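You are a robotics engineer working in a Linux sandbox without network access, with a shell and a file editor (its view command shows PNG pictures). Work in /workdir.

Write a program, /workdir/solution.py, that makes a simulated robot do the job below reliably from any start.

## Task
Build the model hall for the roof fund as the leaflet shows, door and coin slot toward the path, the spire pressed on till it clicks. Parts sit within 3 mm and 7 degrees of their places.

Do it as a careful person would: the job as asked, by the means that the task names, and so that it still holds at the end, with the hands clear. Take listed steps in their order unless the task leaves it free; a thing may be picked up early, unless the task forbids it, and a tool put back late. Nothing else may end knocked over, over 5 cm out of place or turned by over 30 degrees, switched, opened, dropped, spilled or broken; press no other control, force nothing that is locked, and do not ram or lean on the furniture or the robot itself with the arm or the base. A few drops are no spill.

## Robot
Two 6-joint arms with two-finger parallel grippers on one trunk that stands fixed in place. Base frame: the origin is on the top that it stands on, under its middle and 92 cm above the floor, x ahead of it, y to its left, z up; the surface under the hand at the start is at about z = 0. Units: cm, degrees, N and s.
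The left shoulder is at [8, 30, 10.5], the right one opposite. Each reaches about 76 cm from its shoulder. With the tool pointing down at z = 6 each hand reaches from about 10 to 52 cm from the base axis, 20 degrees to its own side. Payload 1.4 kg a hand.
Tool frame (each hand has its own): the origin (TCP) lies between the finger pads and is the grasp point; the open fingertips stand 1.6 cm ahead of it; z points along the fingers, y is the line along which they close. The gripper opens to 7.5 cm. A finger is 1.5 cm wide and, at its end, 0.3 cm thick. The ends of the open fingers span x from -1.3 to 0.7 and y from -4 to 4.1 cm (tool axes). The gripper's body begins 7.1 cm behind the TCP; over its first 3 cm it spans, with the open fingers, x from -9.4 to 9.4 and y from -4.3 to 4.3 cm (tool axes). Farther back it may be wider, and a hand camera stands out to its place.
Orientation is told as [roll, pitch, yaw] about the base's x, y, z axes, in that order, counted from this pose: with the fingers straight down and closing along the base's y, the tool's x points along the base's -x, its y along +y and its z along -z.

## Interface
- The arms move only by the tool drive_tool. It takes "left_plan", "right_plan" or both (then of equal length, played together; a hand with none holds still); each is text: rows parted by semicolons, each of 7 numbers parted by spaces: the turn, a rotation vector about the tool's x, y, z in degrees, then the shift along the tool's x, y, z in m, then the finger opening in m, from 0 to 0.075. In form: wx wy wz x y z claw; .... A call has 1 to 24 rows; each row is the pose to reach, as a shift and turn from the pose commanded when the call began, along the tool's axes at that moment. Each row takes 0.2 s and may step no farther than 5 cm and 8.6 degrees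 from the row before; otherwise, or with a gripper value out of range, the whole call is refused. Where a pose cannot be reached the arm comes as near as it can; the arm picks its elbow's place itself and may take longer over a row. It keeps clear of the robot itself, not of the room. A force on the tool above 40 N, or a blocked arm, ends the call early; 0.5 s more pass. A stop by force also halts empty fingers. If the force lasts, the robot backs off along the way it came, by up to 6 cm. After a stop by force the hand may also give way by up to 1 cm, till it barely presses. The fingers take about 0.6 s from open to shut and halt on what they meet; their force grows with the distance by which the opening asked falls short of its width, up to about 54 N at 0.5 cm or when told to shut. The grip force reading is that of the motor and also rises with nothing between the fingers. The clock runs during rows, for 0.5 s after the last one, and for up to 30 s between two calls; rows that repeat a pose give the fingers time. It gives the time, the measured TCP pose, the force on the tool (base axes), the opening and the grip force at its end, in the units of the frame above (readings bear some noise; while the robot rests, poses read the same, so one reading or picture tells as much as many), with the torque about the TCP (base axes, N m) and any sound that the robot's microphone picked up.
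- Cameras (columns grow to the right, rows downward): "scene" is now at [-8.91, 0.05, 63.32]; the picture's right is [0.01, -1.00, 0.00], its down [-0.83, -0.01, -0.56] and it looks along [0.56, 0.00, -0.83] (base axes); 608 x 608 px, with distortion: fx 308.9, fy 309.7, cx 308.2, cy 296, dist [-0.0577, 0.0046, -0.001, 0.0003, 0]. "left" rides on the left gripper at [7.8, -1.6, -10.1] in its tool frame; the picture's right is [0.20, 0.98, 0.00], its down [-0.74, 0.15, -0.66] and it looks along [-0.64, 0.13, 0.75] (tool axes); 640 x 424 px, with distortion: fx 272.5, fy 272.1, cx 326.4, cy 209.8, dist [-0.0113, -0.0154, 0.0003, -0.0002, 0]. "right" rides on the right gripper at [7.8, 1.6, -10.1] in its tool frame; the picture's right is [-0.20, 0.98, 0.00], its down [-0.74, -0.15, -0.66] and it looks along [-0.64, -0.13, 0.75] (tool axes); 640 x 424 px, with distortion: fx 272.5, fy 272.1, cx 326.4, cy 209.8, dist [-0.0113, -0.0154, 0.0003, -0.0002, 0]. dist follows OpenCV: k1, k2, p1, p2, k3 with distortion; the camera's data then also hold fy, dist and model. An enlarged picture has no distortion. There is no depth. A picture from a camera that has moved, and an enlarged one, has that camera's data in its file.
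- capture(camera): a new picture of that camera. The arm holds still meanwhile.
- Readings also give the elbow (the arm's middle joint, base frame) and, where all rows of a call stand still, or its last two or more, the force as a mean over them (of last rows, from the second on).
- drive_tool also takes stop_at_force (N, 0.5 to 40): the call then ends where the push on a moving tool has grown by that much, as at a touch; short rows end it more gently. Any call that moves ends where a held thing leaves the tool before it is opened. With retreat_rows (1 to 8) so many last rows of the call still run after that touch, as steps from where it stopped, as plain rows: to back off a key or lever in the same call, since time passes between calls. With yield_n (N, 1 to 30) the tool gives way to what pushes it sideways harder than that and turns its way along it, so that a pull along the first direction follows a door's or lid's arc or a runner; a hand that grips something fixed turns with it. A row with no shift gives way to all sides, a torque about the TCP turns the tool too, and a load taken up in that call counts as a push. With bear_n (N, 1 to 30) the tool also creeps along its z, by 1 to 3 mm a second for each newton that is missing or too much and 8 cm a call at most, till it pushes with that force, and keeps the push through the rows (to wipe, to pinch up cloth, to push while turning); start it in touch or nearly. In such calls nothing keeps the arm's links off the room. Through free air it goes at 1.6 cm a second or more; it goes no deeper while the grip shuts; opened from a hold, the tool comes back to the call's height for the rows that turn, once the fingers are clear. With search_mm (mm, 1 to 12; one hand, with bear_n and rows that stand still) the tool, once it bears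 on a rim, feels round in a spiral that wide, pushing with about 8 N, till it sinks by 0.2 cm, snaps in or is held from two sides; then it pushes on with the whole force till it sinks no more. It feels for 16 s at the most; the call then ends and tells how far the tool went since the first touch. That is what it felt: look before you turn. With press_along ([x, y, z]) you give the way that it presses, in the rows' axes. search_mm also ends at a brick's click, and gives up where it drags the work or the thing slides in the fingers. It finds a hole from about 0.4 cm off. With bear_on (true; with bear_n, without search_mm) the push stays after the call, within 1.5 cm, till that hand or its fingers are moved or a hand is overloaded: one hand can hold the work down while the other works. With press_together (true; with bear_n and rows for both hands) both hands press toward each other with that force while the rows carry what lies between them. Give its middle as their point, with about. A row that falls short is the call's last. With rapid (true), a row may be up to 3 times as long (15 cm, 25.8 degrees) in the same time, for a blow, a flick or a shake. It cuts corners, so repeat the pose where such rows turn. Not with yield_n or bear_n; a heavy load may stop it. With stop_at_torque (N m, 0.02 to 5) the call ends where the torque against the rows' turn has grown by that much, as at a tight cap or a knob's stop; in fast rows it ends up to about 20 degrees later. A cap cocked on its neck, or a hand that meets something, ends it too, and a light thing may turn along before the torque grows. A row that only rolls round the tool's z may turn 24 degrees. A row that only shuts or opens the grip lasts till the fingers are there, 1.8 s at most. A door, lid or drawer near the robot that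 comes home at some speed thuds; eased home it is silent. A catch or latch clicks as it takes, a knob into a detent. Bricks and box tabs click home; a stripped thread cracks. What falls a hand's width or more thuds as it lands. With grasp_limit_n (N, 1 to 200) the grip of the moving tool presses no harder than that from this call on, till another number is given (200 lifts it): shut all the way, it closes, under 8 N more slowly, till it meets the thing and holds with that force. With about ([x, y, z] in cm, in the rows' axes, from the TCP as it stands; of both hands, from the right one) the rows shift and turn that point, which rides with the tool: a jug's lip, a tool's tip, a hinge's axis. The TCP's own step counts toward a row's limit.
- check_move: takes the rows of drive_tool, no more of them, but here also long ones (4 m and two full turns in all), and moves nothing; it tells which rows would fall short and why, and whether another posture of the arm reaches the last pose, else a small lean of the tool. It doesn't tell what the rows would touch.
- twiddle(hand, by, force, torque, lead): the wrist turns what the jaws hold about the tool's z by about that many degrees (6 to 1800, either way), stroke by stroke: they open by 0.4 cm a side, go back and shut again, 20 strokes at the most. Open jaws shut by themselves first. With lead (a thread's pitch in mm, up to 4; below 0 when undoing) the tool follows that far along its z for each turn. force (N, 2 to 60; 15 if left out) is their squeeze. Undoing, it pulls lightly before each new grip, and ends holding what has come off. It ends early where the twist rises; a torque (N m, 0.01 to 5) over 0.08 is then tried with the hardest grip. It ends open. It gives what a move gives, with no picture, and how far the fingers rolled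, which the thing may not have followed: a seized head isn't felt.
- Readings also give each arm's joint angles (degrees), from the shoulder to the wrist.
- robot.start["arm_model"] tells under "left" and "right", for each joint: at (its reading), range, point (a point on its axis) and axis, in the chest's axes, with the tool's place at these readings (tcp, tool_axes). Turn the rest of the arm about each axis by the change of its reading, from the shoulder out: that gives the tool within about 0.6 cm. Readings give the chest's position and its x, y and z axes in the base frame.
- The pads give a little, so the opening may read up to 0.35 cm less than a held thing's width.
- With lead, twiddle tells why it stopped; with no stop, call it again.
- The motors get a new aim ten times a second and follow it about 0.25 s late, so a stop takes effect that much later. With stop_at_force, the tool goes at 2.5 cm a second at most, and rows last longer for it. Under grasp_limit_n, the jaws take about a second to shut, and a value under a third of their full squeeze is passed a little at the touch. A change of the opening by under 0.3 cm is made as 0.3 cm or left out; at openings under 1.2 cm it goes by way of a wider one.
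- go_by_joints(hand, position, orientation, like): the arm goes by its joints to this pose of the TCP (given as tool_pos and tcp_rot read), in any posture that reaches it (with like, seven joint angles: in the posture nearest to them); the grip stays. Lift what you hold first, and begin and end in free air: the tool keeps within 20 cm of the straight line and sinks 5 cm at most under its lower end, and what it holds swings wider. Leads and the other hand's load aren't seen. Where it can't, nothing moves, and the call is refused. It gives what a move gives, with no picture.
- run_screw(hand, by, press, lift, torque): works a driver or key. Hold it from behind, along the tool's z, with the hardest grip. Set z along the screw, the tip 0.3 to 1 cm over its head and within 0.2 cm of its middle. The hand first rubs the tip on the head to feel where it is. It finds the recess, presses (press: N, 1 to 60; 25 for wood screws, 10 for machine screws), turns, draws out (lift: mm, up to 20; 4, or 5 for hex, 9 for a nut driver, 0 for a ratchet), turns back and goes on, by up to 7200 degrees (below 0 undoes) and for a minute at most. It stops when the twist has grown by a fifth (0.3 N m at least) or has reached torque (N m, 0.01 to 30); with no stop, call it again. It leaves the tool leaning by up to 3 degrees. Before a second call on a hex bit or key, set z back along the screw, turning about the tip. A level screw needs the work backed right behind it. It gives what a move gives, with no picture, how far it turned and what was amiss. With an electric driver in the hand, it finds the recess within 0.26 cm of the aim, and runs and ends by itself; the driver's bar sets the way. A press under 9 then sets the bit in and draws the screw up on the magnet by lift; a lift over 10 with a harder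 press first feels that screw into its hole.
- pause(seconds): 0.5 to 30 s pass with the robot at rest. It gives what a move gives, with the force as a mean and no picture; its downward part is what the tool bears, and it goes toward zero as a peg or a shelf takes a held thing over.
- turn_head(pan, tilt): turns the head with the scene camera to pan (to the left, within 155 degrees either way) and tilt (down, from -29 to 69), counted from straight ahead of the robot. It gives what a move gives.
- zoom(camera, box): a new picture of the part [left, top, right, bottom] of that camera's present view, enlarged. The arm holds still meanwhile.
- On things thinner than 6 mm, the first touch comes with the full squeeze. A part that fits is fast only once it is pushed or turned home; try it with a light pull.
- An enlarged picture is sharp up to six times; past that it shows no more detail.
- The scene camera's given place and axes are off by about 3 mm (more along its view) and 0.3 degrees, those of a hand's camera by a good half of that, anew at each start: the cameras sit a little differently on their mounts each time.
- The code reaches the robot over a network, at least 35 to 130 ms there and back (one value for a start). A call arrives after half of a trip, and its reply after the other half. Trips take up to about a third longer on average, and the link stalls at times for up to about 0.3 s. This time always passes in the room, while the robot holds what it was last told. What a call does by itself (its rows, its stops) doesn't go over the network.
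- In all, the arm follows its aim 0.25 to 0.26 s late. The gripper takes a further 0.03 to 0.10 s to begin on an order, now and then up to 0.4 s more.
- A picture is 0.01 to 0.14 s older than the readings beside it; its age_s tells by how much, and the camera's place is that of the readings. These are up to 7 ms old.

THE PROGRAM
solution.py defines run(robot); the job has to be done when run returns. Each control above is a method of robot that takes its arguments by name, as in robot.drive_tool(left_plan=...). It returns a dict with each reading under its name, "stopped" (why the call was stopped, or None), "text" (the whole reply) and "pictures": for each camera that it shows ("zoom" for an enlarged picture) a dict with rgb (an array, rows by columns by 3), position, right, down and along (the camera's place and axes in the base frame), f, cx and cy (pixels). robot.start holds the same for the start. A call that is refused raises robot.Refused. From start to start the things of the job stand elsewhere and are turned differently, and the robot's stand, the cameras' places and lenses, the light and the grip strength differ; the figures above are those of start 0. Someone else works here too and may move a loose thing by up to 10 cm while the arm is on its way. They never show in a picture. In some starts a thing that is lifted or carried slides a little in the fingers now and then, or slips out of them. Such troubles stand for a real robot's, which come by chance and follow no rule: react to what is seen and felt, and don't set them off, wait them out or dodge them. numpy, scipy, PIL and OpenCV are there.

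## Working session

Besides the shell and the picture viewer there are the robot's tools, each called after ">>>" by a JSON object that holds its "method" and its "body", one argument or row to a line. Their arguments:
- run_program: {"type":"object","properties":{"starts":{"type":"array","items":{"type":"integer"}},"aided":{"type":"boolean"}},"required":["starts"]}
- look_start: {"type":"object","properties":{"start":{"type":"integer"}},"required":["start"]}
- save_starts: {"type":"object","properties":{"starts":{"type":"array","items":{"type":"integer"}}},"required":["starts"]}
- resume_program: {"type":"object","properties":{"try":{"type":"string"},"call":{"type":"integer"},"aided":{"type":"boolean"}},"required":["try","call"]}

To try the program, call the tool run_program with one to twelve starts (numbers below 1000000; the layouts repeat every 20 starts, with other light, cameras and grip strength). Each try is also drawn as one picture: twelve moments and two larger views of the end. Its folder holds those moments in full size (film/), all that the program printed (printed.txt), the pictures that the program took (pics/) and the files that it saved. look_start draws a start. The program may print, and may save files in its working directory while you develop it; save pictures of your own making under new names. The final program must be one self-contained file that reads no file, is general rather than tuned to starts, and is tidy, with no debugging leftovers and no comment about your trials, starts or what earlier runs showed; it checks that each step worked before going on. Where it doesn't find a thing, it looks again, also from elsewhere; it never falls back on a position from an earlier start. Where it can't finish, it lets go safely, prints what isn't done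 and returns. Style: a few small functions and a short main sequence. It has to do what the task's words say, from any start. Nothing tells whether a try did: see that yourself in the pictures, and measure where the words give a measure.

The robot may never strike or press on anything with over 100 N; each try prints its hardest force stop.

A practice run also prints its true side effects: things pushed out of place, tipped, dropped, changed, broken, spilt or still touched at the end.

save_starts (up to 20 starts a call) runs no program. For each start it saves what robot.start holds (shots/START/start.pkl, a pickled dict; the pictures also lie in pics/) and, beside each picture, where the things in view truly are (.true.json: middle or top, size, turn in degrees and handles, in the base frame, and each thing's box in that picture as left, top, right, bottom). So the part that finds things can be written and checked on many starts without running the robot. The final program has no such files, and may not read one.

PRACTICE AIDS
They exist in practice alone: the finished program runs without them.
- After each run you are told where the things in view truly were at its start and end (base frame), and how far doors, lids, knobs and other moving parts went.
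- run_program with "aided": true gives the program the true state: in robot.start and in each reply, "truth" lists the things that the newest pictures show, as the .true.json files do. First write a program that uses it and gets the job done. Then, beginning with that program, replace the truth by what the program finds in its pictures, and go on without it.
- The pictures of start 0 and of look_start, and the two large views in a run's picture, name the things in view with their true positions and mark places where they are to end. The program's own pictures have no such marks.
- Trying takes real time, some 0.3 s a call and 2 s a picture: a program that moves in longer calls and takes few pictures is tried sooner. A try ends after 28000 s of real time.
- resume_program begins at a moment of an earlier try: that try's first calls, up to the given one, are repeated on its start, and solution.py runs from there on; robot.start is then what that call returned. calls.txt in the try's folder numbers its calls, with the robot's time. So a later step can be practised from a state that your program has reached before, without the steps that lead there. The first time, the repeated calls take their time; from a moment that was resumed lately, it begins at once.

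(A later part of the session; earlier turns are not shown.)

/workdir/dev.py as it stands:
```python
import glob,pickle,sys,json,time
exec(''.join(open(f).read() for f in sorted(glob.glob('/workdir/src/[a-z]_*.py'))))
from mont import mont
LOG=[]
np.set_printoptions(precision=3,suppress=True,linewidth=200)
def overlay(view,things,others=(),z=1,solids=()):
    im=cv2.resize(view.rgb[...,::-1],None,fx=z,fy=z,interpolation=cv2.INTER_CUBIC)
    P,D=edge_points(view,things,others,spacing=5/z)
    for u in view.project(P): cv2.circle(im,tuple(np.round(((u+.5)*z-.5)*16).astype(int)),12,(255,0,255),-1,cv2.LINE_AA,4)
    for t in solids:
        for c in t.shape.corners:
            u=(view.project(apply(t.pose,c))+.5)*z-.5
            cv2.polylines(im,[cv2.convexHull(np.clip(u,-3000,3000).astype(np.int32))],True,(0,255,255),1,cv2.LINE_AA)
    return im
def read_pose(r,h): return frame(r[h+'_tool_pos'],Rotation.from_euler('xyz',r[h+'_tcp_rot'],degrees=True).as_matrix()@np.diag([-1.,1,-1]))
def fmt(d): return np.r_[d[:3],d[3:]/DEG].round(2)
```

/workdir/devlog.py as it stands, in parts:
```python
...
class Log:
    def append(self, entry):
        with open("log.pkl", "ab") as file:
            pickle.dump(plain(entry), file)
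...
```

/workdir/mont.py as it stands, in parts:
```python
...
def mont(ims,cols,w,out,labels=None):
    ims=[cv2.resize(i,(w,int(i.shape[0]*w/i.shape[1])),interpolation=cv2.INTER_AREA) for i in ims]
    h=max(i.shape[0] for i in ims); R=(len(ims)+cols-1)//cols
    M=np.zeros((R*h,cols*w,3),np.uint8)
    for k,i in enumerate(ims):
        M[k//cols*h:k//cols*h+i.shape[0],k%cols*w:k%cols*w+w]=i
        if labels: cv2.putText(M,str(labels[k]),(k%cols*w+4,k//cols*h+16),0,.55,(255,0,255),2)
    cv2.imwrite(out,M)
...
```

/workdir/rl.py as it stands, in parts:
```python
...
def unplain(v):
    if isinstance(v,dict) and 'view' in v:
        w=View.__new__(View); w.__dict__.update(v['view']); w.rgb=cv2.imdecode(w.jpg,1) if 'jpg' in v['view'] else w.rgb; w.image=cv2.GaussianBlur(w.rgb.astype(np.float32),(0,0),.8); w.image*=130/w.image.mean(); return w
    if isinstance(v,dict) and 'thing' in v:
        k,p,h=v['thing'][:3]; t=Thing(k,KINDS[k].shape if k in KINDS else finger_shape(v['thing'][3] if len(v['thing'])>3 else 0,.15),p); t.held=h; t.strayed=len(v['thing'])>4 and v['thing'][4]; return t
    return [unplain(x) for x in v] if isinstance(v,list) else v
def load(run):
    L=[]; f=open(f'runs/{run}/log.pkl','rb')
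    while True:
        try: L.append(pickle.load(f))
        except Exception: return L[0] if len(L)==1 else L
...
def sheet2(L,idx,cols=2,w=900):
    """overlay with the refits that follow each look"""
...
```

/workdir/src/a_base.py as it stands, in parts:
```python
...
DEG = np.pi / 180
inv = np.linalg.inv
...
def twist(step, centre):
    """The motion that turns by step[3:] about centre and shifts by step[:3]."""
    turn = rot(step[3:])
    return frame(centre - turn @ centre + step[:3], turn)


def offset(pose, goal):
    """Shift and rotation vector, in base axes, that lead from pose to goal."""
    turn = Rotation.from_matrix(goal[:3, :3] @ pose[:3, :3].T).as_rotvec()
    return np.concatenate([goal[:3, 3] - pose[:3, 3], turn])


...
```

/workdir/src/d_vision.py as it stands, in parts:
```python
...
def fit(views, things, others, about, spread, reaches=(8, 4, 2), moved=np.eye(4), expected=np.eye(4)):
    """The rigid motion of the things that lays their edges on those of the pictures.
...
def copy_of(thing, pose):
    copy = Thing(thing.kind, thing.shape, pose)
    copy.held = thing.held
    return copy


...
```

```bash
cd /workdir; python3 sm.py 015 32 31 23; cat runs/015_start32/printed.txt | head -30
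```

```text
== 015_start32
59 S0 t=88 | ent125 [-0.01  0.   -1.09] n4 [1.16] | post 0.95 [ 0.01 -0.02  0.01] | post 0.94 [ 0.03 -0.   -0.02]
302 S2 t=311 | ent377 [-0.03  0.01 -1.18] n8 [1.23] | post 0.97 [ 0.01 -0.02 -0.03]
391 S3 t=393 | ent453 [-0.04  0.   -1.18] n4 [1.25] | post 0.95 [-0.    0.02  0.01]
656 S6 t=619 | ent720 [-0.07  0.09 -1.23] n2 [1.28] | long wall 0.83 [ 0.03  0.   -0.2 ]
742 S7 t=686 strayed door wall@747
   751 TROUBLE the door wall is not where it was
   794 SLID held door wall 0.80 [ 0.09 -0.06 -0.35 -0.4  -0.79  0.06]
   819 SLID held door wall 0.82 [-0.01 -0.01  0.36  0.85  2.    0.32] | door wall 0.64 [0.01 0.02 0.05]
863 S8 t=790 | step 0.72 [ 0.11 -0.    0.09] strayed step@928 | ent977 [-0.    0.01 -0.5 ] n3 [0.59] | step 0.91 [ 0.01  0.01 -0.05]
1076 S10 t=983 | ROOF 0.91 [0.   0.08 0.21]
   1165 SLID held chimney 0.82 [ 0.1  -0.03 -0.15 -0.31 -1.32 -0.03] | chimney 0.81 [ 0.03  0.03 -0.05]
1272 S12 t=1156 | ROOF 0.90 [0.   0.08 0.28] loc1304:0.00 click@19 | spire 0.76 [-0.01  0.02  0.13]
1382 S13 t=1260 | ROOF 0.91 [0.03 0.04 0.17] | ent1478 [ 0.23 -0.03 -1.55] n12 [0.23, 0.33, 1.77] strayed tree@1483 | tree 0.65 [ 0.02  0.   -0.1 ]
1490 S14 t=1378 | ent1556 [ 0.22 -0.05 -1.03] n4 [1.1] | sign 0.96 [ 0.05 -0.03 -0.01] | ROOF 0.91 [0.03 0.03 0.09] 
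   cpu 102 1490 S14 t=1378 | en
== 015_start31
   82 SLID held post 0.92 [-0.1   0.04  0.12  0.06  0.38 -0.08] | post 0.97 [0.01 0.01 0.  ]
   151 SLID held post 0.90 [-0.09  0.06  0.1   0.45  0.51  0.13] | post 0.96 [0.02 0.02 0.02]
   227 SLID held post 0.91 [-0.31  0.15  0.19 -0.04 -3.94 -0.01] | post 0.94 [0.01 0.   0.05]
   297 SLID held post 0.91 [-0.31  0.14  0.18 -0.3  -4.15  0.03] | post 0.96 [-0.01 -0.02  0.02]
   381 SLID held short wall 0.80 [-0.42  0.12 -0.07 -0.76 -2.82  0.02]
   388 SLID held short wall 0.97 [-0.11  0.04  0.1   0.25  0.19  0.01] | short wall 0.89 [-0.   -0.    0.06]
   502 SLID held short wall 0.93 [-0.42  0.13 -0.18 -1.22 -3.19 -0.17]
   509 SLID held short wall 0.97 [-0.06  0.04  0.14  0.14  0.43 -0.13] | short wall 0.90 [ 0.02 -0.03  0.18]
   615 SLID held long wall 0.82 [-0.21  0.06  0.08 -1.14 -2.97  0.63]
   626 SLID held long wall 0.94 [-0.05  0.06  0.21 -0.05  0.35 -0.32] | long wall 0.86 [0.01 0.02 0.15]
   706 SLID held door wall 0.63 [ 0.28 -0.15  0.18 -0.21  1.2  -0.07]
   713 SLID held door wall 0.62 [-0.75  0.18 -0.61  0.66  5.62 -0.1 ]
   727 SLID held door wall 0.61 [ 0.12 -0.01 -0.18 -0.31 -1.55 -0.15]
   756 SLID held door wall 0.51 [ 0.2  -0.06  0.37 -0.37  3.73  0.22] | ent757 [ 0.1  -0.1  -0.87] n7 [0.03, 0.23, 0.5] low3.40 loc790:0.60 low3.41
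   793 TROUBLE held: the door wall sticks on its way in
   799 SLID held door wall 0.36 [ 0.52  0.04  0.27  0.17 -6.2   0.08]
   800 TROUBLE held: the door wall is not seen in the fingers
   807 TROUBLE held: the door wall is not seen in the fingers
   822 TROUBLE the door wall was put back
   833 TROUBLE no door wall was found
   837 TROUBLE no door wall was found
   841 TROUBLE no door wall was found
   845 TROUBLE no door wall was found
   846 TROUBLE ^
  File "solution.py", line 1514, in build
    raise Trouble(f"the {seat.kind} could not be built in")
<run_path>.Trouble: the door wall could not be built in
 
   cpu 35    846 TROUBLE ^
  F
== 015_start23
389 S4 t=370 | ent471 [-0.18  0.15 -1.59] n6 [1.64] | short wall 0.84 [-0.01  0.05  0.01]
   536 SLID held short wall 0.70 [-0.19 -0.06  0.04  0.52 -1.61  0.04]
   543 SLID held short wall 0.82 [-0.17 -0.03 -0.15  1.15 -4.45 -0.12]
   557 SLID held short wall 0.85 [-0.18 -0.02 -0.18 -0.39  1.97  0.23]
   568 SLID held short wall 0.96 [-0.12 -0.01 -0.13 -0.24  1.24  0.11] | short wall 0.86 [-0.01  0.01  0.  ]
614 S6 t=581 | ent698 [-0.26 -0.06 -2.09] n6 [1.99] | long wall 0.79 [ 0.    0.04 -0.09]
   771 TROUBLE held: a pose is out of reach
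   777 SLID held door wall 0.61 [ 0.06  0.04 -0.14 -0.06  0.22 -0.11]
   778 TROUBLE held: a pose is out of reach
   803 SLID held door wall 0.57 [-0.06 -0.01  0.23 -0.31  0.92 -0.17]
   813 SLID held door wall 0.61 [ 0.8   0.22  0.11  0.17 -1.65 -0.48]
   823 SLID held door wall 0.64 [-0.06  0.    0.05 -0.5   2.25  0.09]
   834 SLID held door wall 0.57 [-1.41 -0.06 -0.52  0.58 -3.25  0.43] | ent855 [-0.1   0.01  0.08] n13 [-0.2, -0.19, 0.13]
   861 SLID held door wall 0.67 [ 0.2   0.02  0.04 -0.76  2.69  0.41]
   872 SLID held door wall 0.58 [ 0.52  0.08 -0.02 -0.83  4.93  0.37]
   883 SLID held door wall 0.61 [-0.66 -0.1  -0.08  1.87 -7.27 -0.41]
   895 SLID held door wall 0.66 [ 0.35  0.04  0.08 -1.65  4.34  0.45]
   907 SLID held door wall 0.61 [ 0.12  0.04  0.05 -0.7   2.15  0.06] | ent925 [-0.11 -0.35 -0.04] n25 [0.06, 0.14, 0.24]
   932 SLID held door wall 0.67 [-0.65 -0.1  -0.11  2.4  -8.26 -0.72]
   943 SLID held door wall 0.67 [ 0.26  0.03  0.04 -1.31  3.26  0.42]
   952 SLID held door wall 0.65 [-0.24 -0.04 -0.03  1.57 -3.27 -0.3 ]
   975 SLID held door wall 0.70 [ 0.23  0.04  0.07 -1.34  3.99  0.33]
   995 SLID held door wall 0.59 [ 0.22  0.05  0.02 -0.51  2.99  0.02] | ent996 [-0.07 -0.48 -0.18] n37 [0.12, 0.19, 0.26]
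   1003 SLID held door wall 0.63 [-0.48 -0.09 -0.13  2.19 -6.57 -0.25]
   1015 SLID held door wall 0.66 [ 0.34  0.04 -0.01 -1.56  3.23  0.44]
   1027 SLID held door wall 0.55 [-0.24 -0.02 -0.01  0.6  -1.94 -0.53]
   1069 SLID held door wall 0.71 [-0.13  0.01  0.1   0.36 -1.08 -0.61] | ent1070 [-0.12 -0.16 -0.05] n54 [0.07, 0.14, 0.29]
   1076 SLID held door wall 0.62 [ 0.29  0.03  0.05 -0.82  3.63  0.51]
   1088 SLID held door wall 0.62 [-0.39 -0.07 -0.2   1.75 -5.96 -0.14]
   1100 SLID held door wall 0.65 [ 0.34  0.05  0.07 -1.66  4.43  0.49]
   1112 SLID held door wall 0.70 [-0.33 -0.03 -0.09  1.45 -4.53 -0.69]
   1124 SLID held door wall 0.67 [ 0.32  0.03  0.11 -1.46  4.14  0.62]
   1142 SLID held door wall 0.55 [ 0.22  0.05  0.04 -0.84  4.31  0.13] | ent1143 [-0.06 -0.19 -0.28] n67 [-0.0, 0.39, 0.36]
   1147 TROUBLE held: the door wall did not go into its place
   1162 TROUBLE the door wall was put back
   1171 TROUBLE no door wall was found
   1175 TROUBLE no door wall was found
   1179 TROUBLE no door wall was found
   1183 TROUBLE no door wall was found
   1184 TROUBLE ^
  File "solution.py", line 1514, in build
    raise Trouble(f"the {seat.kind} could not be built in")
<run_path>.Trouble: the door wall could not be built in
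 
   cpu 42    1184 TROUBLE ^
  
Trying anew: the door wall is not where it was
```

```bash
cd /workdir; python3 rl.py 015_start31 660 830 | grep -v drive | cut -c1-150
```

```text
660 lowered [ 0.04 -0.04  0.13  0.23  0.13  0.04] 0
662 located 0.939 [-0.04  0.01  0.04  0.11  0.04  0.09] [0.12 0.12 0.11 0.37 0.37 0.36]
663 look f=272 found 0.94 err [-0.05 -0.16  0.1  -0.04  0.03  0.06]
664 lowered [ 0.05 -0.05  0.1  -0.14  0.05 -0.07] 0
668 located 0.914 [-0.06 -0.02  0.03  0.05 -0.1   0.1 ] [0.12 0.12 0.11 0.37 0.37 0.36]
669 look f=272 found 0.93 err [-0.08  0.   -0.05  0.1   0.07 -0.01]
670 look f=467 found 0.93 err [-0.08  0.   -0.05  0.1   0.07 -0.01]
671   refit long wall 0.86 [ 0.01  0.    0.15 -0.51  0.27 -0.27]
672 placed long wall 0.865 [ 0.01  0.02  0.15 -0.51  0.27 -0.36]
673   refit long wall 0.85 [ 0.04  0.    0.   -0.02  0.21 -0.11]
674 step 7 579.4 34.997
675 PLAN 2.25 (['door wall', 'left'], 'lean 8')
678 located 0.827 [ 0.05 -0.08  0.02  0.07  0.17 -0.3 ] [0.12 0.12 0.12 0.4  0.38 0.36]
679 look f=272 found 0.83 err [ 0.03  0.07 -0.1   0.02 -0.15 -0.26]
680   refit door wall 0.77 [-0.05  0.01  0.   -0.04  0.31 -0.19]
682 located 0.828 [-0.   -0.15  0.    0.21  0.08 -0.31] [0.12 0.12 0.12 0.39 0.38 0.36]
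683 look f=272 found 0.89 err [-0.07  0.08 -0.01 -0.24 -0.2  -0.35]
684 look f=485 found 0.89 err [-0.07  0.08 -0.01 -0.24 -0.2  -0.35]
685   refit door wall 0.89 [-0.01  0.01  0.01  0.02  0.12 -0.  ]
687 located 0.88 [ 0.02 -0.09 -0.01  0.12  0.18 -0.26] [0.12 0.12 0.12 0.39 0.38 0.36]
688 look f=272 found 0.88 err [-0.08  0.09 -0.05 -0.13 -0.18 -0.33]
689   refit door wall 0.90 [ 0.02 -0.01  0.   -0.07 -0.22 -0.05]
690 grasp miss [ 0.07  0.04  0.33  0.26 -0.12  0.13]
693 located 0.874 [-0.03 -0.12 -0.01  0.26  0.08 -0.14] [0.12 0.12 0.12 0.39 0.38 0.36]
694 look f=272 found 0.87 err [-0.16  0.04  0.   -0.24 -0.13 -0.28]
695   refit door wall 0.85 [ 0.01 -0.01  0.   -0.04 -0.09 -0.05]
696 grasp miss [ 0.07  0.01 -0.12 -0.56 -0.19  0.08]
699 located 0.862 [-0.03 -0.05  0.02  0.24  0.17 -0.04] [0.12 0.12 0.12 0.39 0.38 0.36]
700 look f=272 found 0.86 err [-0.36 -0.03 -0.03 -0.1  -0.18 -0.39]
701   refit held door wall 0.58 [-0.4   0.03 -0.08  0.06 -1.73  0.03]
704 located 0.952 [-0.06  0.    0.04  0.04  0.18  0.04] [0.12 0.12 0.11 0.37 0.37 0.36]
705 look f=272 found 0.95 err [-0.18 -0.19  0.08 -0.02 -0.12 -0.12]
706   refit held door wall 0.63 [-0.12 -0.12  0.09 -0.15 -0.54 -0.04]
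708 located 0.95 [-0.07  0.    0.03  0.04  0.05  0.1 ] [0.12 0.12 0.11 0.37 0.36 0.36]
709 look f=272 found 0.95 err [-0.14 -0.3   0.2  -0.07 -0.03  0.  ]
710 look f=426 found 0.95 err [-0.14 -0.3   0.2  -0.07 -0.03  0.  ]
711   refit post 0.83 [-0.    0.01 -0.   -0.04  0.02 -0.01]
712   refit post 0.86 [ 0.    0.   -0.   -0.01  0.   -0.1 ]
713   refit held door wall 0.62 [-0.87  0.05 -0.51  0.51  5.08 -0.15]
714 miss [-0.22  0.15  0.   -7.05 -1.87 -0.  ] 1.586
716 miss [-0.16 -0.02  0.03 -0.48 -0.02  0.  ] 1.229
718 miss [-0.1   0.01  0.03 -0.38 -0.23  0.05] 1.257
720 miss [-0.04  0.    0.03 -0.24 -0.42  0.32] 1.241
722 located 0.967 [-0.02  0.05  0.05  0.11  0.02 -0.04] [0.12 0.12 0.11 0.37 0.36 0.36]
723 look f=272 found 0.96 err [ 0.08 -0.34  0.17 -0.05  0.09  0.11]
724 look f=423 found 0.96 err [ 0.08 -0.34  0.17 -0.05  0.09  0.11]
725   refit post 0.83 [ 0.    0.   -0.    0.   -0.02 -0.14]
726   refit post 0.82 [-0.    0.01 -0.   -0.05  0.04  0.02]
727   refit held door wall 0.61 [-0.75  0.04 -0.69  0.2   3.54 -0.3 ]
728 miss [ 0.04  0.06  0.03  0.96 -0.56  0.01] 1.419
729 miss [ 0.04  0.06  0.03  0.96 -0.56  0.01] 1.419
731 miss [ 0.04  0.08  0.03  0.88 -0.52 -0.09] 1.425
733 miss [ 0.05 -0.02  0.03  0.67 -0.55 -0.16] 1.427
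735 located 0.947 [ 0.02  0.04  0.04  0.12 -0.08 -0.06] [0.12 0.12 0.11 0.37 0.36 0.36]
736 look f=272 found 0.95 err [ 0.39 -0.1  -0.02  0.03  0.36  0.37]
737 look f=418 found 0.95 err [ 0.39 -0.1  -0.02  0.03  0.36  0.37]
738   refit post 0.81 [-0.   -0.    0.    0.01 -0.01  0.08]
739   refit post 0.78 [ 0.   -0.02  0.    0.14  0.04  0.04]
740   refit held door wall 0.62 [-0.78  0.04 -0.68  0.19  3.37 -0.27]
741 miss [-0.    0.02  0.03  0.5  -0.47  0.16] 1.443
745 pushed 5 0.034 [-1.  -0.1  5.2]
747 pushed 8 0.23 [-0.8 -1.4  8.4]
749 pushed 11 0.496 [ 0.6 -2.4  6.9]
751 located 0.769 [ 0.07  0.04  0.02  0.07 -0.02 -0.2 ] [0.12 0.12 0.11 0.37 0.36 0.36]
752 look f=272 found 0.73 err [ 0.09 -0.3   0.22 -0.21 -0.14 -0.18]
753 look f=422 found 0.73 err [ 0.09 -0.3   0.22 -0.21 -0.14 -0.18]
754   refit post 0.22 [ 0.01 -0.01  0.    0.05  0.04 -0.11]
755   refit post 0.89 [-0.01  0.   -0.   -0.   -0.02 -0.03]
756   refit held door wall 0.51 [-0.58 -0.01 -0.31 -0.18  7.1  -0.05]
757 entered [ 0.1  -0.1  -0.87  3.68  1.68 -0.78]
759 located 0.841 [ 0.12  0.18 -0.05  0.67  0.05 -0.11] [0.11 0.12 0.11 0.37 0.36 0.36]
760 look f=272 found 0.84 err [ 0.8  -0.62  0.54 -0.59  0.58  0.8 ]
761 lowered [ 0.66 -0.92  5.02 -2.41 -3.42  0.37] 0
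763 located 0.774 [ 0.3   0.13 -0.08  0.51 -0.46  0.05] [0.11 0.11 0.11 0.37 0.36 0.36]
764 look f=272 found 0.77 err [ 1.26  0.05 -0.04 -0.37  0.93  1.32]
765 lowered [ 0.73 -1.17  4.07 -1.74 -1.97  0.14] 0
767 located 0.668 [ 0.13  0.1   0.03  0.19 -0.08 -0.11] [0.11 0.12 0.11 0.37 0.36 0.36]
768 look f=272 found 0.67 err [ 0.53 -0.14 -0.03 -0.04  0.3   0.44]
769 lowered [ 0.83 -0.87  3.52 -2.92 -1.88 -0.01] 0
771 located 0.643 [ 0.1   0.11 -0.04  0.73 -0.09  0.03] [0.11 0.12 0.11 0.37 0.36 0.36]
772 look f=272 found 0.64 err [ 0.78 -0.53  0.46 -0.59  0.74  0.91]
773 lowered [ 0.93 -0.9   3.28 -2.55 -3.08  0.58] 0
775 located 0.618 [ 0.11  0.08  0.06  0.42 -0.25 -0.03] [0.11 0.12 0.11 0.37 0.36 0.36]
776 look f=272 found 0.62 err [ 0.66 -0.19 -0.05 -0.05  0.62  0.66]
777 lowered [ 1.03 -0.86  3.35 -2.49 -2.82  0.43] 0
780 located 0.604 [ 0.11  0.12 -0.01  0.21 -0.26 -0.03] [0.11 0.12 0.11 0.37 0.36 0.36]
781 look f=272 found 0.60 err [ 0.65 -0.09  0.02 -0.06  0.48  0.62]
782 lowered [ 1.05 -0.84  3.37 -2.49 -2.87  0.43] 1
785 located 0.605 [ 0.08  0.14  0.    0.14 -0.13 -0.08] [0.11 0.12 0.11 0.37 0.36 0.36]
786 look f=272 found 0.61 err [ 0.54 -0.19  0.09 -0.04  0.32  0.46]
787 lowered [ 1.05 -0.77  3.4  -2.59 -2.82  0.57] 2
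790 located 0.598 [ 0.08  0.13  0.02  0.1  -0.17 -0.1 ] [0.11 0.12 0.11 0.37 0.36 0.36]
791 look f=272 found 0.60 err [ 0.51 -0.12  0.    0.05  0.31  0.41]
792 lowered [ 1.05 -0.77  3.41 -2.59 -2.75  0.65] 3
793 trouble held: the door wall sticks on its way in
797 located 0.953 [ 0.01  0.08  0.03  0.09 -0.19  0.09] [0.12 0.12 0.11 0.37 0.36 0.36]
798 look f=272 found 0.95 err [ 0.27 -0.06 -0.03  0.09  0.25  0.33]
799   refit held door wall 0.36 [-0.06  0.02 -0.04 -0.01  0.9   0.03]
800 trouble held: the door wall is not seen in the fingers
804 located 0.954 [ 0.07  0.08  0.01  0.03 -0.14  0.02] [0.12 0.12 0.11 0.37 0.36 0.36]
805 look f=272 found 0.95 err [ 0.33  0.   -0.07  0.07  0.2   0.33]
806   refit held door wall 0.35 [-0.06  0.04 -0.05 -0.21  0.74 -0.01]
807 trouble held: the door wall is not seen in the fingers
813 located 0.847 [-0.01  0.06  0.05  0.15 -0.1  -0.12] [0.12 0.12 0.12 0.4  0.38 0.36]
814 look f=272 found 0.85 err [-0.16 -0.29  0.05  0.11  0.03 -0.24]
816 located 0.857 [-0.05  0.03  0.05  0.2  -0.06  0.01] [0.12 0.12 0.12 0.39 0.38 0.36]
817 look f=272 found 0.86 err [-0.27 -0.22  0.03  0.05  0.01 -0.23]
822 trouble the door wall was put back
829 plate shift [ 0.05  0.05 -0.   -0.    0.   -0.1 ]
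```

```bash
cd /workdir; python3 rl.py 015_start23 720 830 | grep -v drive | cut -c1-150
```

```text
720 PLAN 3.13 (['door wall', 'left'], 'lean 20')
721 PLAN inf None
728 located 0.783 [-0.15  0.13 -0.03 -0.04 -0.4  -0.25] [0.13 0.12 0.13 0.38 0.38 0.36]
729 look f=272 found 0.78 err [-0.13  0.24 -0.32  0.43  0.1   0.06]
730   refit door wall 0.61 [-0.05  0.11  0.   -0.01  0.46 -0.06]
732 located 0.796 [-0.14  0.11 -0.01 -0.   -0.25 -0.14] [0.13 0.12 0.13 0.38 0.37 0.36]
733 look f=272 found 0.74 err [-0.17  0.24 -0.38  0.44 -0.01  0.02]
734 look f=500 found 0.74 err [-0.17  0.24 -0.38  0.44 -0.01  0.02]
735   refit door wall 0.68 [ 0.04  0.01  0.   -0.02 -0.39 -0.02]
737 located 0.732 [-0.02 -0.02  0.04  0.27 -0.32 -0.62] [0.13 0.12 0.13 0.38 0.37 0.36]
738 look f=272 found 0.73 err [-0.12  0.49 -0.94  0.88 -0.15  0.4 ]
739   refit door wall 0.88 [-0.21 -0.81  0.    0.    1.67 -0.49]
740 grasp miss [ 0.56 -0.1  -0.46 -0.91 -0.73  0.5 ]
743 located 0.874 [ 0.08 -0.06  0.05  0.12 -0.25 -0.45] [0.13 0.12 0.13 0.38 0.37 0.36]
744 look f=272 found 0.87 err [ 0.01  0.48 -0.98  0.81 -0.03  0.4 ]
745   refit door wall 0.84 [-0.   -0.03 -0.    0.02 -0.04  0.02]
746 grasp miss [ 0.44 -0.05  0.5  -0.56  0.52  0.22]
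749 located 0.886 [ 0.03 -0.06  0.03  0.09 -0.25 -0.4 ] [0.13 0.12 0.13 0.38 0.37 0.36]
750 look f=272 found 0.89 err [ 0.03  0.34 -0.72  0.64  0.01  0.38]
751   refit door wall 0.85 [-0.   -0.   -0.    0.04 -0.03  0.07]
752 grasp miss [-0.03 -0.08  0.21 -0.14  0.22 -0.05]
755 located 0.843 [-0.05 -0.03 -0.05  0.2  -0.21 -0.06] [0.13 0.12 0.13 0.38 0.37 0.36]
756 look f=272 found 0.84 err [-0.    0.21 -0.31  0.34 -0.12  0.02]
757   refit held door wall 0.73 [ 0.1  -0.01 -0.03 -0.21 -0.14  0.09]
760 located 0.896 [-0.1  -0.08  0.06  0.29  0.08  0.37] [0.12 0.12 0.12 0.37 0.37 0.36]
761 look f=272 found 0.90 err [ 0.17 -0.24  0.24 -0.18 -0.11 -0.24]
762   refit held door wall 0.56 [ 0.   -0.04  0.07  0.32 -0.28  0.04]
764 located 0.907 [-0.08 -0.03  0.    0.14 -0.03  0.26] [0.12 0.12 0.11 0.37 0.37 0.36]
765 look f=272 found 0.92 err [ 0.17 -0.05  0.07  0.04  0.01  0.  ]
766 look f=415 found 0.92 err [ 0.17 -0.05  0.07  0.04  0.01  0.  ]
767   refit post 0.88 [ 0.    0.    0.    0.04  0.01 -0.29]
768   refit post 0.96 [-0.01  0.   -0.    0.07 -0.    0.27]
769   refit held door wall 0.58 [-0.01 -0.06  0.17  0.11  1.16  0.19]
770 miss [  0.22  -0.03   0.01   2.44  -0.59 144.8 ] 0.993
771 trouble held: a pose is out of reach
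775 located 0.923 [-0.05  0.01  0.    0.1  -0.01  0.16] [0.12 0.12 0.11 0.37 0.37 0.36]
776 look f=272 found 0.92 err [ 0.02 -0.14  0.2  -0.11 -0.09 -0.16]
777   refit held door wall 0.61 [ 0.05 -0.01  0.03  0.05  1.38  0.08]
778 trouble held: a pose is out of reach
782 located 0.908 [-0.05 -0.02 -0.02  0.1   0.02  0.17] [0.12 0.12 0.11 0.37 0.37 0.36]
783 look f=272 found 0.91 err [ 0.04 -0.11  0.21 -0.16 -0.06 -0.15]
784   refit held door wall 0.62 [ 0.01 -0.03  0.04  0.31  0.4   0.04]
787 located 0.917 [-0.16  0.07  0.01 -0.16 -0.41 -0.43] [0.13 0.12 0.13 0.38 0.37 0.36]
788 look f=272 found 0.92 err [-0.06  0.12 -0.13  0.34  0.23  0.31]
789   refit held door wall 0.68 [-0.02 -0.08  0.16  0.08 -0.43 -0.08]
791 located 0.863 [-0.11  0.05 -0.02 -0.03 -0.28 -0.31] [0.13 0.12 0.13 0.38 0.37 0.36]
792 look f=272 found 0.00 err [-0.09  0.11 -0.12  0.27  0.1   0.2 ]
793 look f=416 found 0.00 err [-0.09  0.11 -0.12  0.27  0.1   0.2 ]
794   refit held door wall 0.58 [-0.07 -0.1   0.08  0.39 -1.43  0.08]
795 miss [-0.11  0.13  0.   -0.74  0.48  0.3 ] 1.227
796 miss [-0.11  0.13  0.   -0.74  0.48  0.3 ] 1.227
798 miss [-0.02  0.02  0.   -1.01  0.16 -0.02] 1.26
799 miss [-0.02  0.02  0.   -1.01  0.16 -0.02] 1.26
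800 located 0.886 [-0.09  0.05 -0.02  0.02 -0.26 -0.21] [0.13 0.12 0.13 0.38 0.37 0.36]
801 look f=272 found 0.00 err [-0.09  0.16 -0.18  0.29  0.04  0.09]
802 look f=411 found 0.00 err [-0.09  0.16 -0.18  0.29  0.04  0.09]
803   refit held door wall 0.57 [-0.13 -0.12  0.31  0.08 -0.5  -0.09]
804 miss [ 0.02  0.08  0.   -0.2  -0.03 -0.42] 1.179
805 miss [ 0.02  0.08  0.   -0.2  -0.03 -0.42] 1.179
807 miss [-0.05 -0.17  0.   -0.64  0.03 -0.07] 1.243
809 miss [ 0.03  0.    0.   -0.23 -0.17  0.04] 1.296
810 located 0.887 [-0.08  0.03 -0.03  0.05 -0.22 -0.18] [0.13 0.12 0.13 0.38 0.37 0.36]
811 look f=272 found 0.00 err [-0.07  0.16 -0.18  0.26  0.    0.08]
812 look f=416 found 0.00 err [-0.07  0.16 -0.18  0.26  0.    0.08]
813   refit held door wall 0.61 [ 0.67  0.1   0.42  0.25 -2.16 -0.57]
814 miss [ 0.19  0.17 -0.   -2.6   0.45 -0.38] 0.691
815 miss [ 0.19  0.17 -0.   -2.6   0.45 -0.38] 0.691
817 miss [-0.09  0.01 -0.   -2.92  0.86 -0.04] 0.771
819 miss [-0.    0.02 -0.   -2.95  0.48 -0.05] 0.768
820 located 0.871 [-0.04 -0.04 -0.06  0.25 -0.14 -0.04] [0.13 0.12 0.13 0.38 0.37 0.36]
821 look f=272 found 0.00 err [-0.04  0.19 -0.2   0.23 -0.18 -0.02]
822 look f=432 found 0.00 err [-0.04  0.19 -0.2   0.23 -0.18 -0.02]
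823   refit held door wall 0.64 [ 0.61  0.11  0.47 -0.25  0.09 -0.48]
824 miss [ 0.14  0.1  -0.   -0.85 -0.12 -0.39] 0.711
825 miss [ 0.14  0.1  -0.   -0.85 -0.12 -0.39] 0.711
827 miss [-0.1   0.01 -0.   -1.01  0.25  0.03] 0.751
829 miss [ 0.03 -0.04 -0.   -1.09  0.03  0.07] 0.764
```

```bash
cd /workdir; cat > /tmp/a.py <<'E'
from rl import *
for run in ['015_start%d'%k for k in (1,4,23,26,27,28,29,30,31,32)]:
    L=load(run)
    for i,e in enumerate(L):
        if e[0]=='find' and e[1] in('door wall',):
            print(run,i,e[1],[(round(float(s),2),p[:2,3].round(1).tolist(),round(float(np.arctan2(p[1,0],p[0,0])/DEG))) for s,p in e[2][:4]])
L=load('015_start31'); sheet2(L,[684,700,710,737,753,798],2,900)
E
python3 - < /tmp/a.py
```

```text
015_start1 3 door wall [(0.57, [23.6, 14.6], 0), (0.57, [23.7, 14.6], 0), (0.59, [23.7, 16.5], 180), (0.59, [23.7, 16.5], 180)]
015_start1 626 door wall [(0.82, [23.5, 15.4], 0), (0.79, [23.7, 15.5], 0), (0.79, [23.7, 15.5], 0), (0.79, [23.7, 15.5], 0)]
015_start4 3 door wall [(0.8, [23.9, 30.4], 0), (0.79, [23.9, 30.4], 0), (0.87, [24.0, 30.4], -180), (0.86, [24.0, 30.4], -180)]
015_start23 3 door wall [(0.58, [24.8, 16.3], -180), (0.46, [36.6, 13.3], -180), (0.46, [36.6, 13.3], -180), (0.46, [36.6, 13.3], -180)]
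015_start23 1169 door wall [(0.4, [20.8, 13.9], -180), (0.39, [20.8, 14.4], -180), (0.3, [20.9, 14.5], 0), (0.29, [20.9, 13.8], 0)]
015_start23 1173 door wall [(0.4, [20.8, 13.8], -180), (0.4, [20.8, 14.4], -180), (0.32, [20.8, 14.4], 0), (0.31, [20.9, 13.8], 0)]
015_start23 1177 door wall [(0.4, [20.8, 13.8], -180), (0.39, [20.8, 14.4], -180), (0.32, [20.8, 13.8], 0), (0.32, [20.8, 14.4], 0)]
015_start23 1181 door wall [(0.41, [20.8, 13.8], -180), (0.4, [20.8, 14.5], -180), (0.32, [20.8, 14.4], 0), (0.31, [20.8, 13.8], 0)]
015_start26 3 door wall [(0.83, [23.7, 25.3], 0), (0.8, [23.9, 25.4], 0), (0.89, [23.9, 25.4], -180), (0.88, [23.9, 25.4], -180)]
015_start27 3 door wall [(0.84, [24.2, 25.4], 0), (0.78, [24.4, 25.5], 0), (0.87, [24.4, 25.5], 180), (0.86, [24.4, 25.5], 180)]
015_start28 3 door wall [(0.82, [23.8, 25.5], 0), (0.81, [23.8, 25.5], 0), (0.9, [23.9, 25.5], -180), (0.47, [23.8, 25.3], 2)]
015_start29 3 door wall [(0.79, [19.4, 30.6], 0), (0.79, [19.4, 30.6], 0), (0.85, [19.4, 30.6], -180), (0.85, [19.4, 30.6], -180)]
015_start30 3 door wall [(0.8, [23.7, 25.4], 0), (0.8, [23.7, 25.4], 0), (0.9, [23.6, 25.3], -180), (0.9, [23.8, 25.4], -180)]
015_start31 3 door wall [(0.79, [18.9, 35.5], 0), (0.79, [18.9, 35.5], 0), (0.84, [19.0, 35.5], -180), (0.48, [19.3, 36.9], 0)]
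015_start31 830 door wall [(0.28, [18.0, 36.8], 180), (0.27, [18.1, 35.1], 180), (0.27, [18.2, 36.8], -177), (0.27, [18.1, 36.8], -177)]
015_start31 835 door wall [(0.28, [18.0, 36.8], 180), (0.27, [18.1, 36.8], -177), (0.27, [18.2, 36.8], -177), (0.27, [17.8, 37.0], 177)]
015_start31 839 door wall [(0.29, [18.0, 36.8], 180), (0.28, [18.1, 36.8], -177), (0.28, [18.1, 35.3], 180), (0.27, [18.2, 36.8], -177)]
015_start31 843 door wall [(0.28, [18.0, 36.8], -180), (0.27, [18.2, 36.8], -178), (0.27, [18.1, 36.8], -177), (0.27, [18.2, 36.8], -178)]
015_start32 3 door wall [(0.83, [23.8, 25.6], 0), (0.8, [23.9, 25.6], 0), (0.9, [23.9, 25.6], -180), (0.47, [24.0, 26.7], 0)]
015_start32 758 door wall [(0.9, [23.7, 25.6], -180), (0.9, [23.7, 25.6], -180), (0.9, [23.7, 25.6], -180), (0.85, [23.8, 25.6], 0)]
```

View /workdir/pics/m.png

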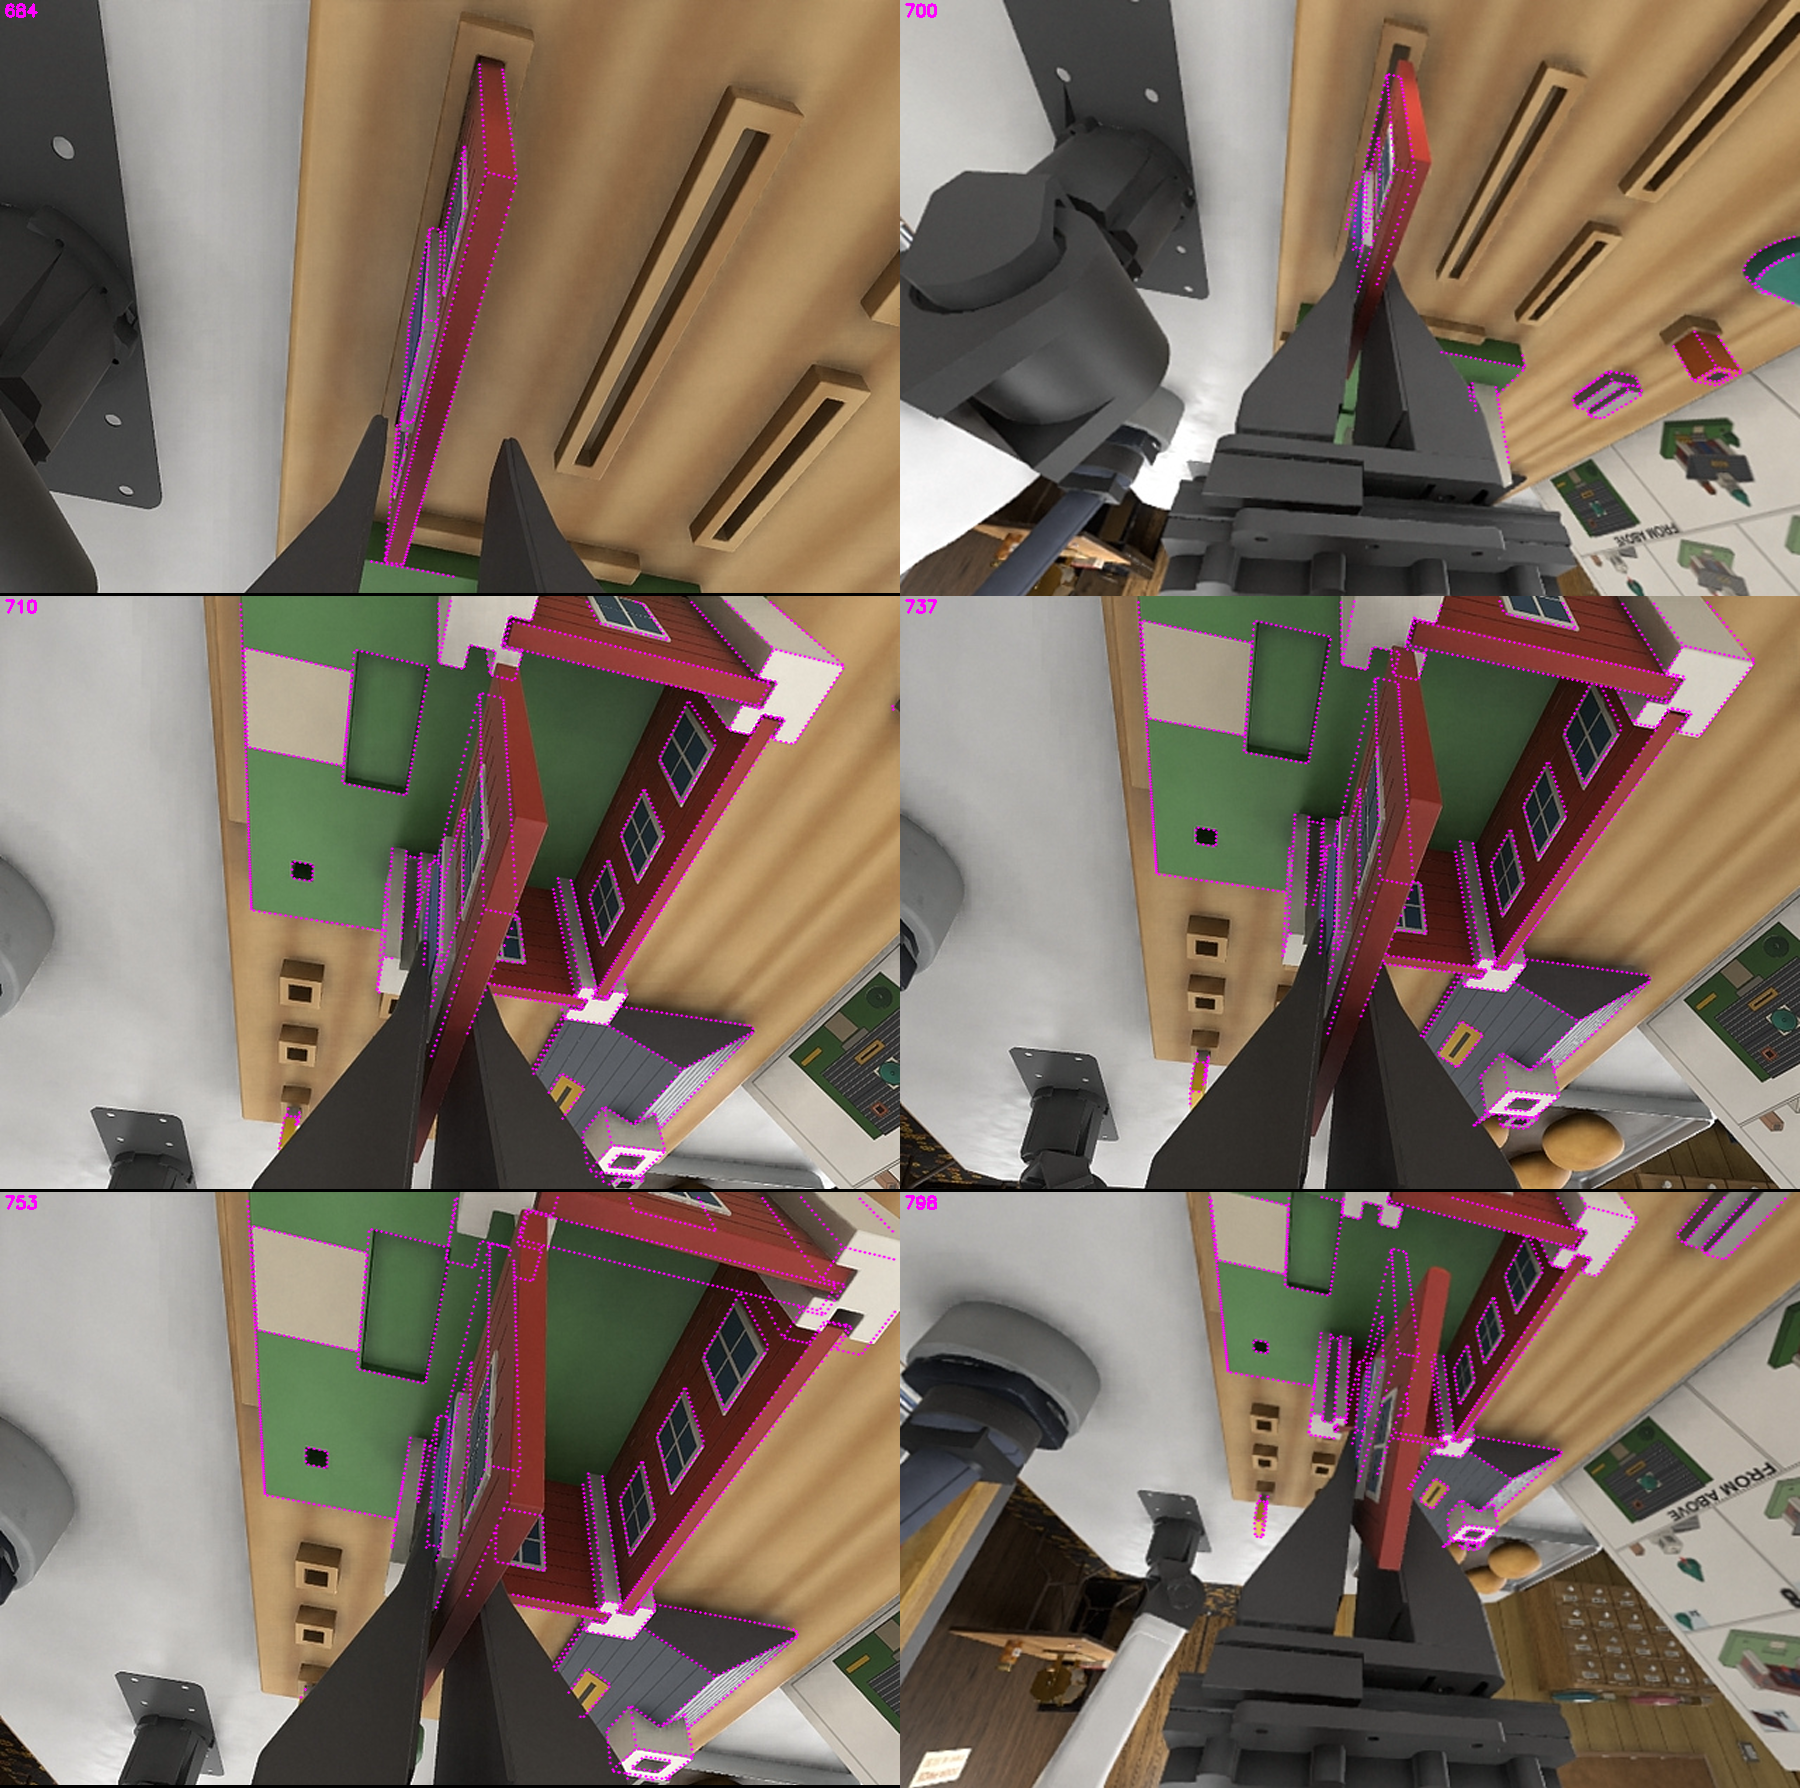

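```bash
cd /workdir; python3 rl.py 015_start31 690 712 | grep drive | cut -c1-150; cat > /tmp/a.py <<'E'
from rl import *
L=load('015_start31')
rng=np.random.default_rng(0)
ims=[]
for i in (700,705,710,737):
    e=unplain(L[i]); v,T,tool=e[2],e[3],e[7]
    part=[t for t in T if t.held and t.kind!='hand'][0]
    if i==700: hold0=inv(tool)@part.pose
    first=copy_of(part,tool@hold0); others=[t for t in T if t is not part]
    res=[]
    for k in range(150):
        s=rng.normal(size=6)*np.array([.4,.12,.4,1*DEG,5*DEG,1*DEG])
        g=tool@twist(s,np.zeros(3))@inv(tool)
        m,f=fit([v],[first],others,tool,np.array([.6,.3,.6,3*DEG,8*DEG,3*DEG]),(6,4,3,2),g)
        res.append((f,m))
    res.sort(key=lambda r:-r[0])
    for f,m in res[:3]+res[10:11]+res[30:31]: print(i,round(f,2),fmt(offset(np.eye(4),inv(tool)@m@tool)))
    part.pose=res[0][1]@first.pose
    ims.append(overlay(v,[part],T,2)[:, 400:900])
mont(ims,4,450,'pics/m.png',[700,705,710,737])
E
python3 - < /tmp/a.py
```

```text
691 drive l 18 q [ -11.   -31.   136.1   75.9   84.  -103.4] q-c [ 0.5   0.47  0.18 -0.08  0.15  0.53] w 2.39 F [-0.2 -0.7 -1.8] 
692 drive l 14 q [ -10.8  -27.9  136.2   76.    84.  -103.4] q-c [ 0.23 -0.66  0.29  0.05  0.06  0.28] w 2.39 F [-1.8  0.5  0.1] 
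697 drive l 4 q [ -10.8  -27.9  136.2   76.3   84.1 -103.3] q-c [ 0.2  -0.64  0.3   0.37  0.15  0.4 ] w 0.68 F [-2.4 -0.6 -1. ] 
698 drive l 10 q [ -10.7  -28.5  132.    80.6   84.1 -103.2] q-c [ 0.11 -0.29  0.42 -0.37 -0.02  0.09] w 0.68 F [-1.4  1.2 -1.2] 
702 drive l 6 q [  -9.6  -61.6  131.3   80.4   84.7 -102.3] q-c [ 1.12  0.18 -0.65 -0.16  0.61  0.89] w 0.68 F [0.8 1.6 4. ] 
703 drive l 18 q [ 45.1 -11.4 101.   80.8  85.4 -47.2] q-c [-0.37 -0.35  1.03 -0.49 -0.69 -0.69] w 0.68 F [-1.5  2.7 -4.5] 
707 drive l 6 q [ 45.6  -9.  101.7  78.8  85.3 -46.6] q-c [-0.09  0.54  0.    0.05  0.08 -0.13] w 0.68 F [ 1.1 -0.2 -1. ] 
700 0.87 [-0.01  0.25 -0.07  0.03 -0.47  0.57]
700 0.85 [ 0.23  0.22 -0.23  1.69  2.66 -1.13]
700 0.85 [-0.02  0.25 -0.05  0.09 -0.51  0.73]
700 0.84 [-0.02  0.25 -0.05  0.09 -0.51  0.74]
700 0.73 [-0.26 -0.18  0.18 -1.34 -4.58  1.92]
705 0.93 [-0.05  0.29 -0.    0.28 -0.29  0.52]
705 0.92 [-0.04  0.3  -0.02  0.26 -0.33  0.36]
705 0.91 [-0.03  0.29 -0.03  0.26 -0.34  0.36]
705 0.91 [-0.04  0.3  -0.02  0.26 -0.33  0.36]
705 0.71 [ 0.24  0.26 -0.03  3.28  4.05 -1.43]
710 0.94 [-0.03  0.31 -0.01  0.28 -0.2   0.21]
710 0.93 [-0.03  0.31  0.    0.28 -0.19  0.22]
710 0.93 [-0.03  0.31 -0.    0.27 -0.18  0.19]
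710 0.69 [ 0.12  0.19  0.46 -1.29 -2.97  1.15]
710 0.64 [-0.33 -0.05  0.29 -1.9  -4.97  0.89]
737 0.94 [-0.03  0.3  -0.05  0.23 -0.12  0.15]
737 0.93 [-0.03  0.3  -0.04  0.23 -0.12  0.17]
737 0.93 [-0.03  0.3  -0.05  0.23 -0.14  0.16]
737 0.72 [-1.09  0.22 -0.17  0.05 -0.65  0.63]
737 0.61 [-0.42 -0.02  0.45 -1.84 -3.51  0.71]
```

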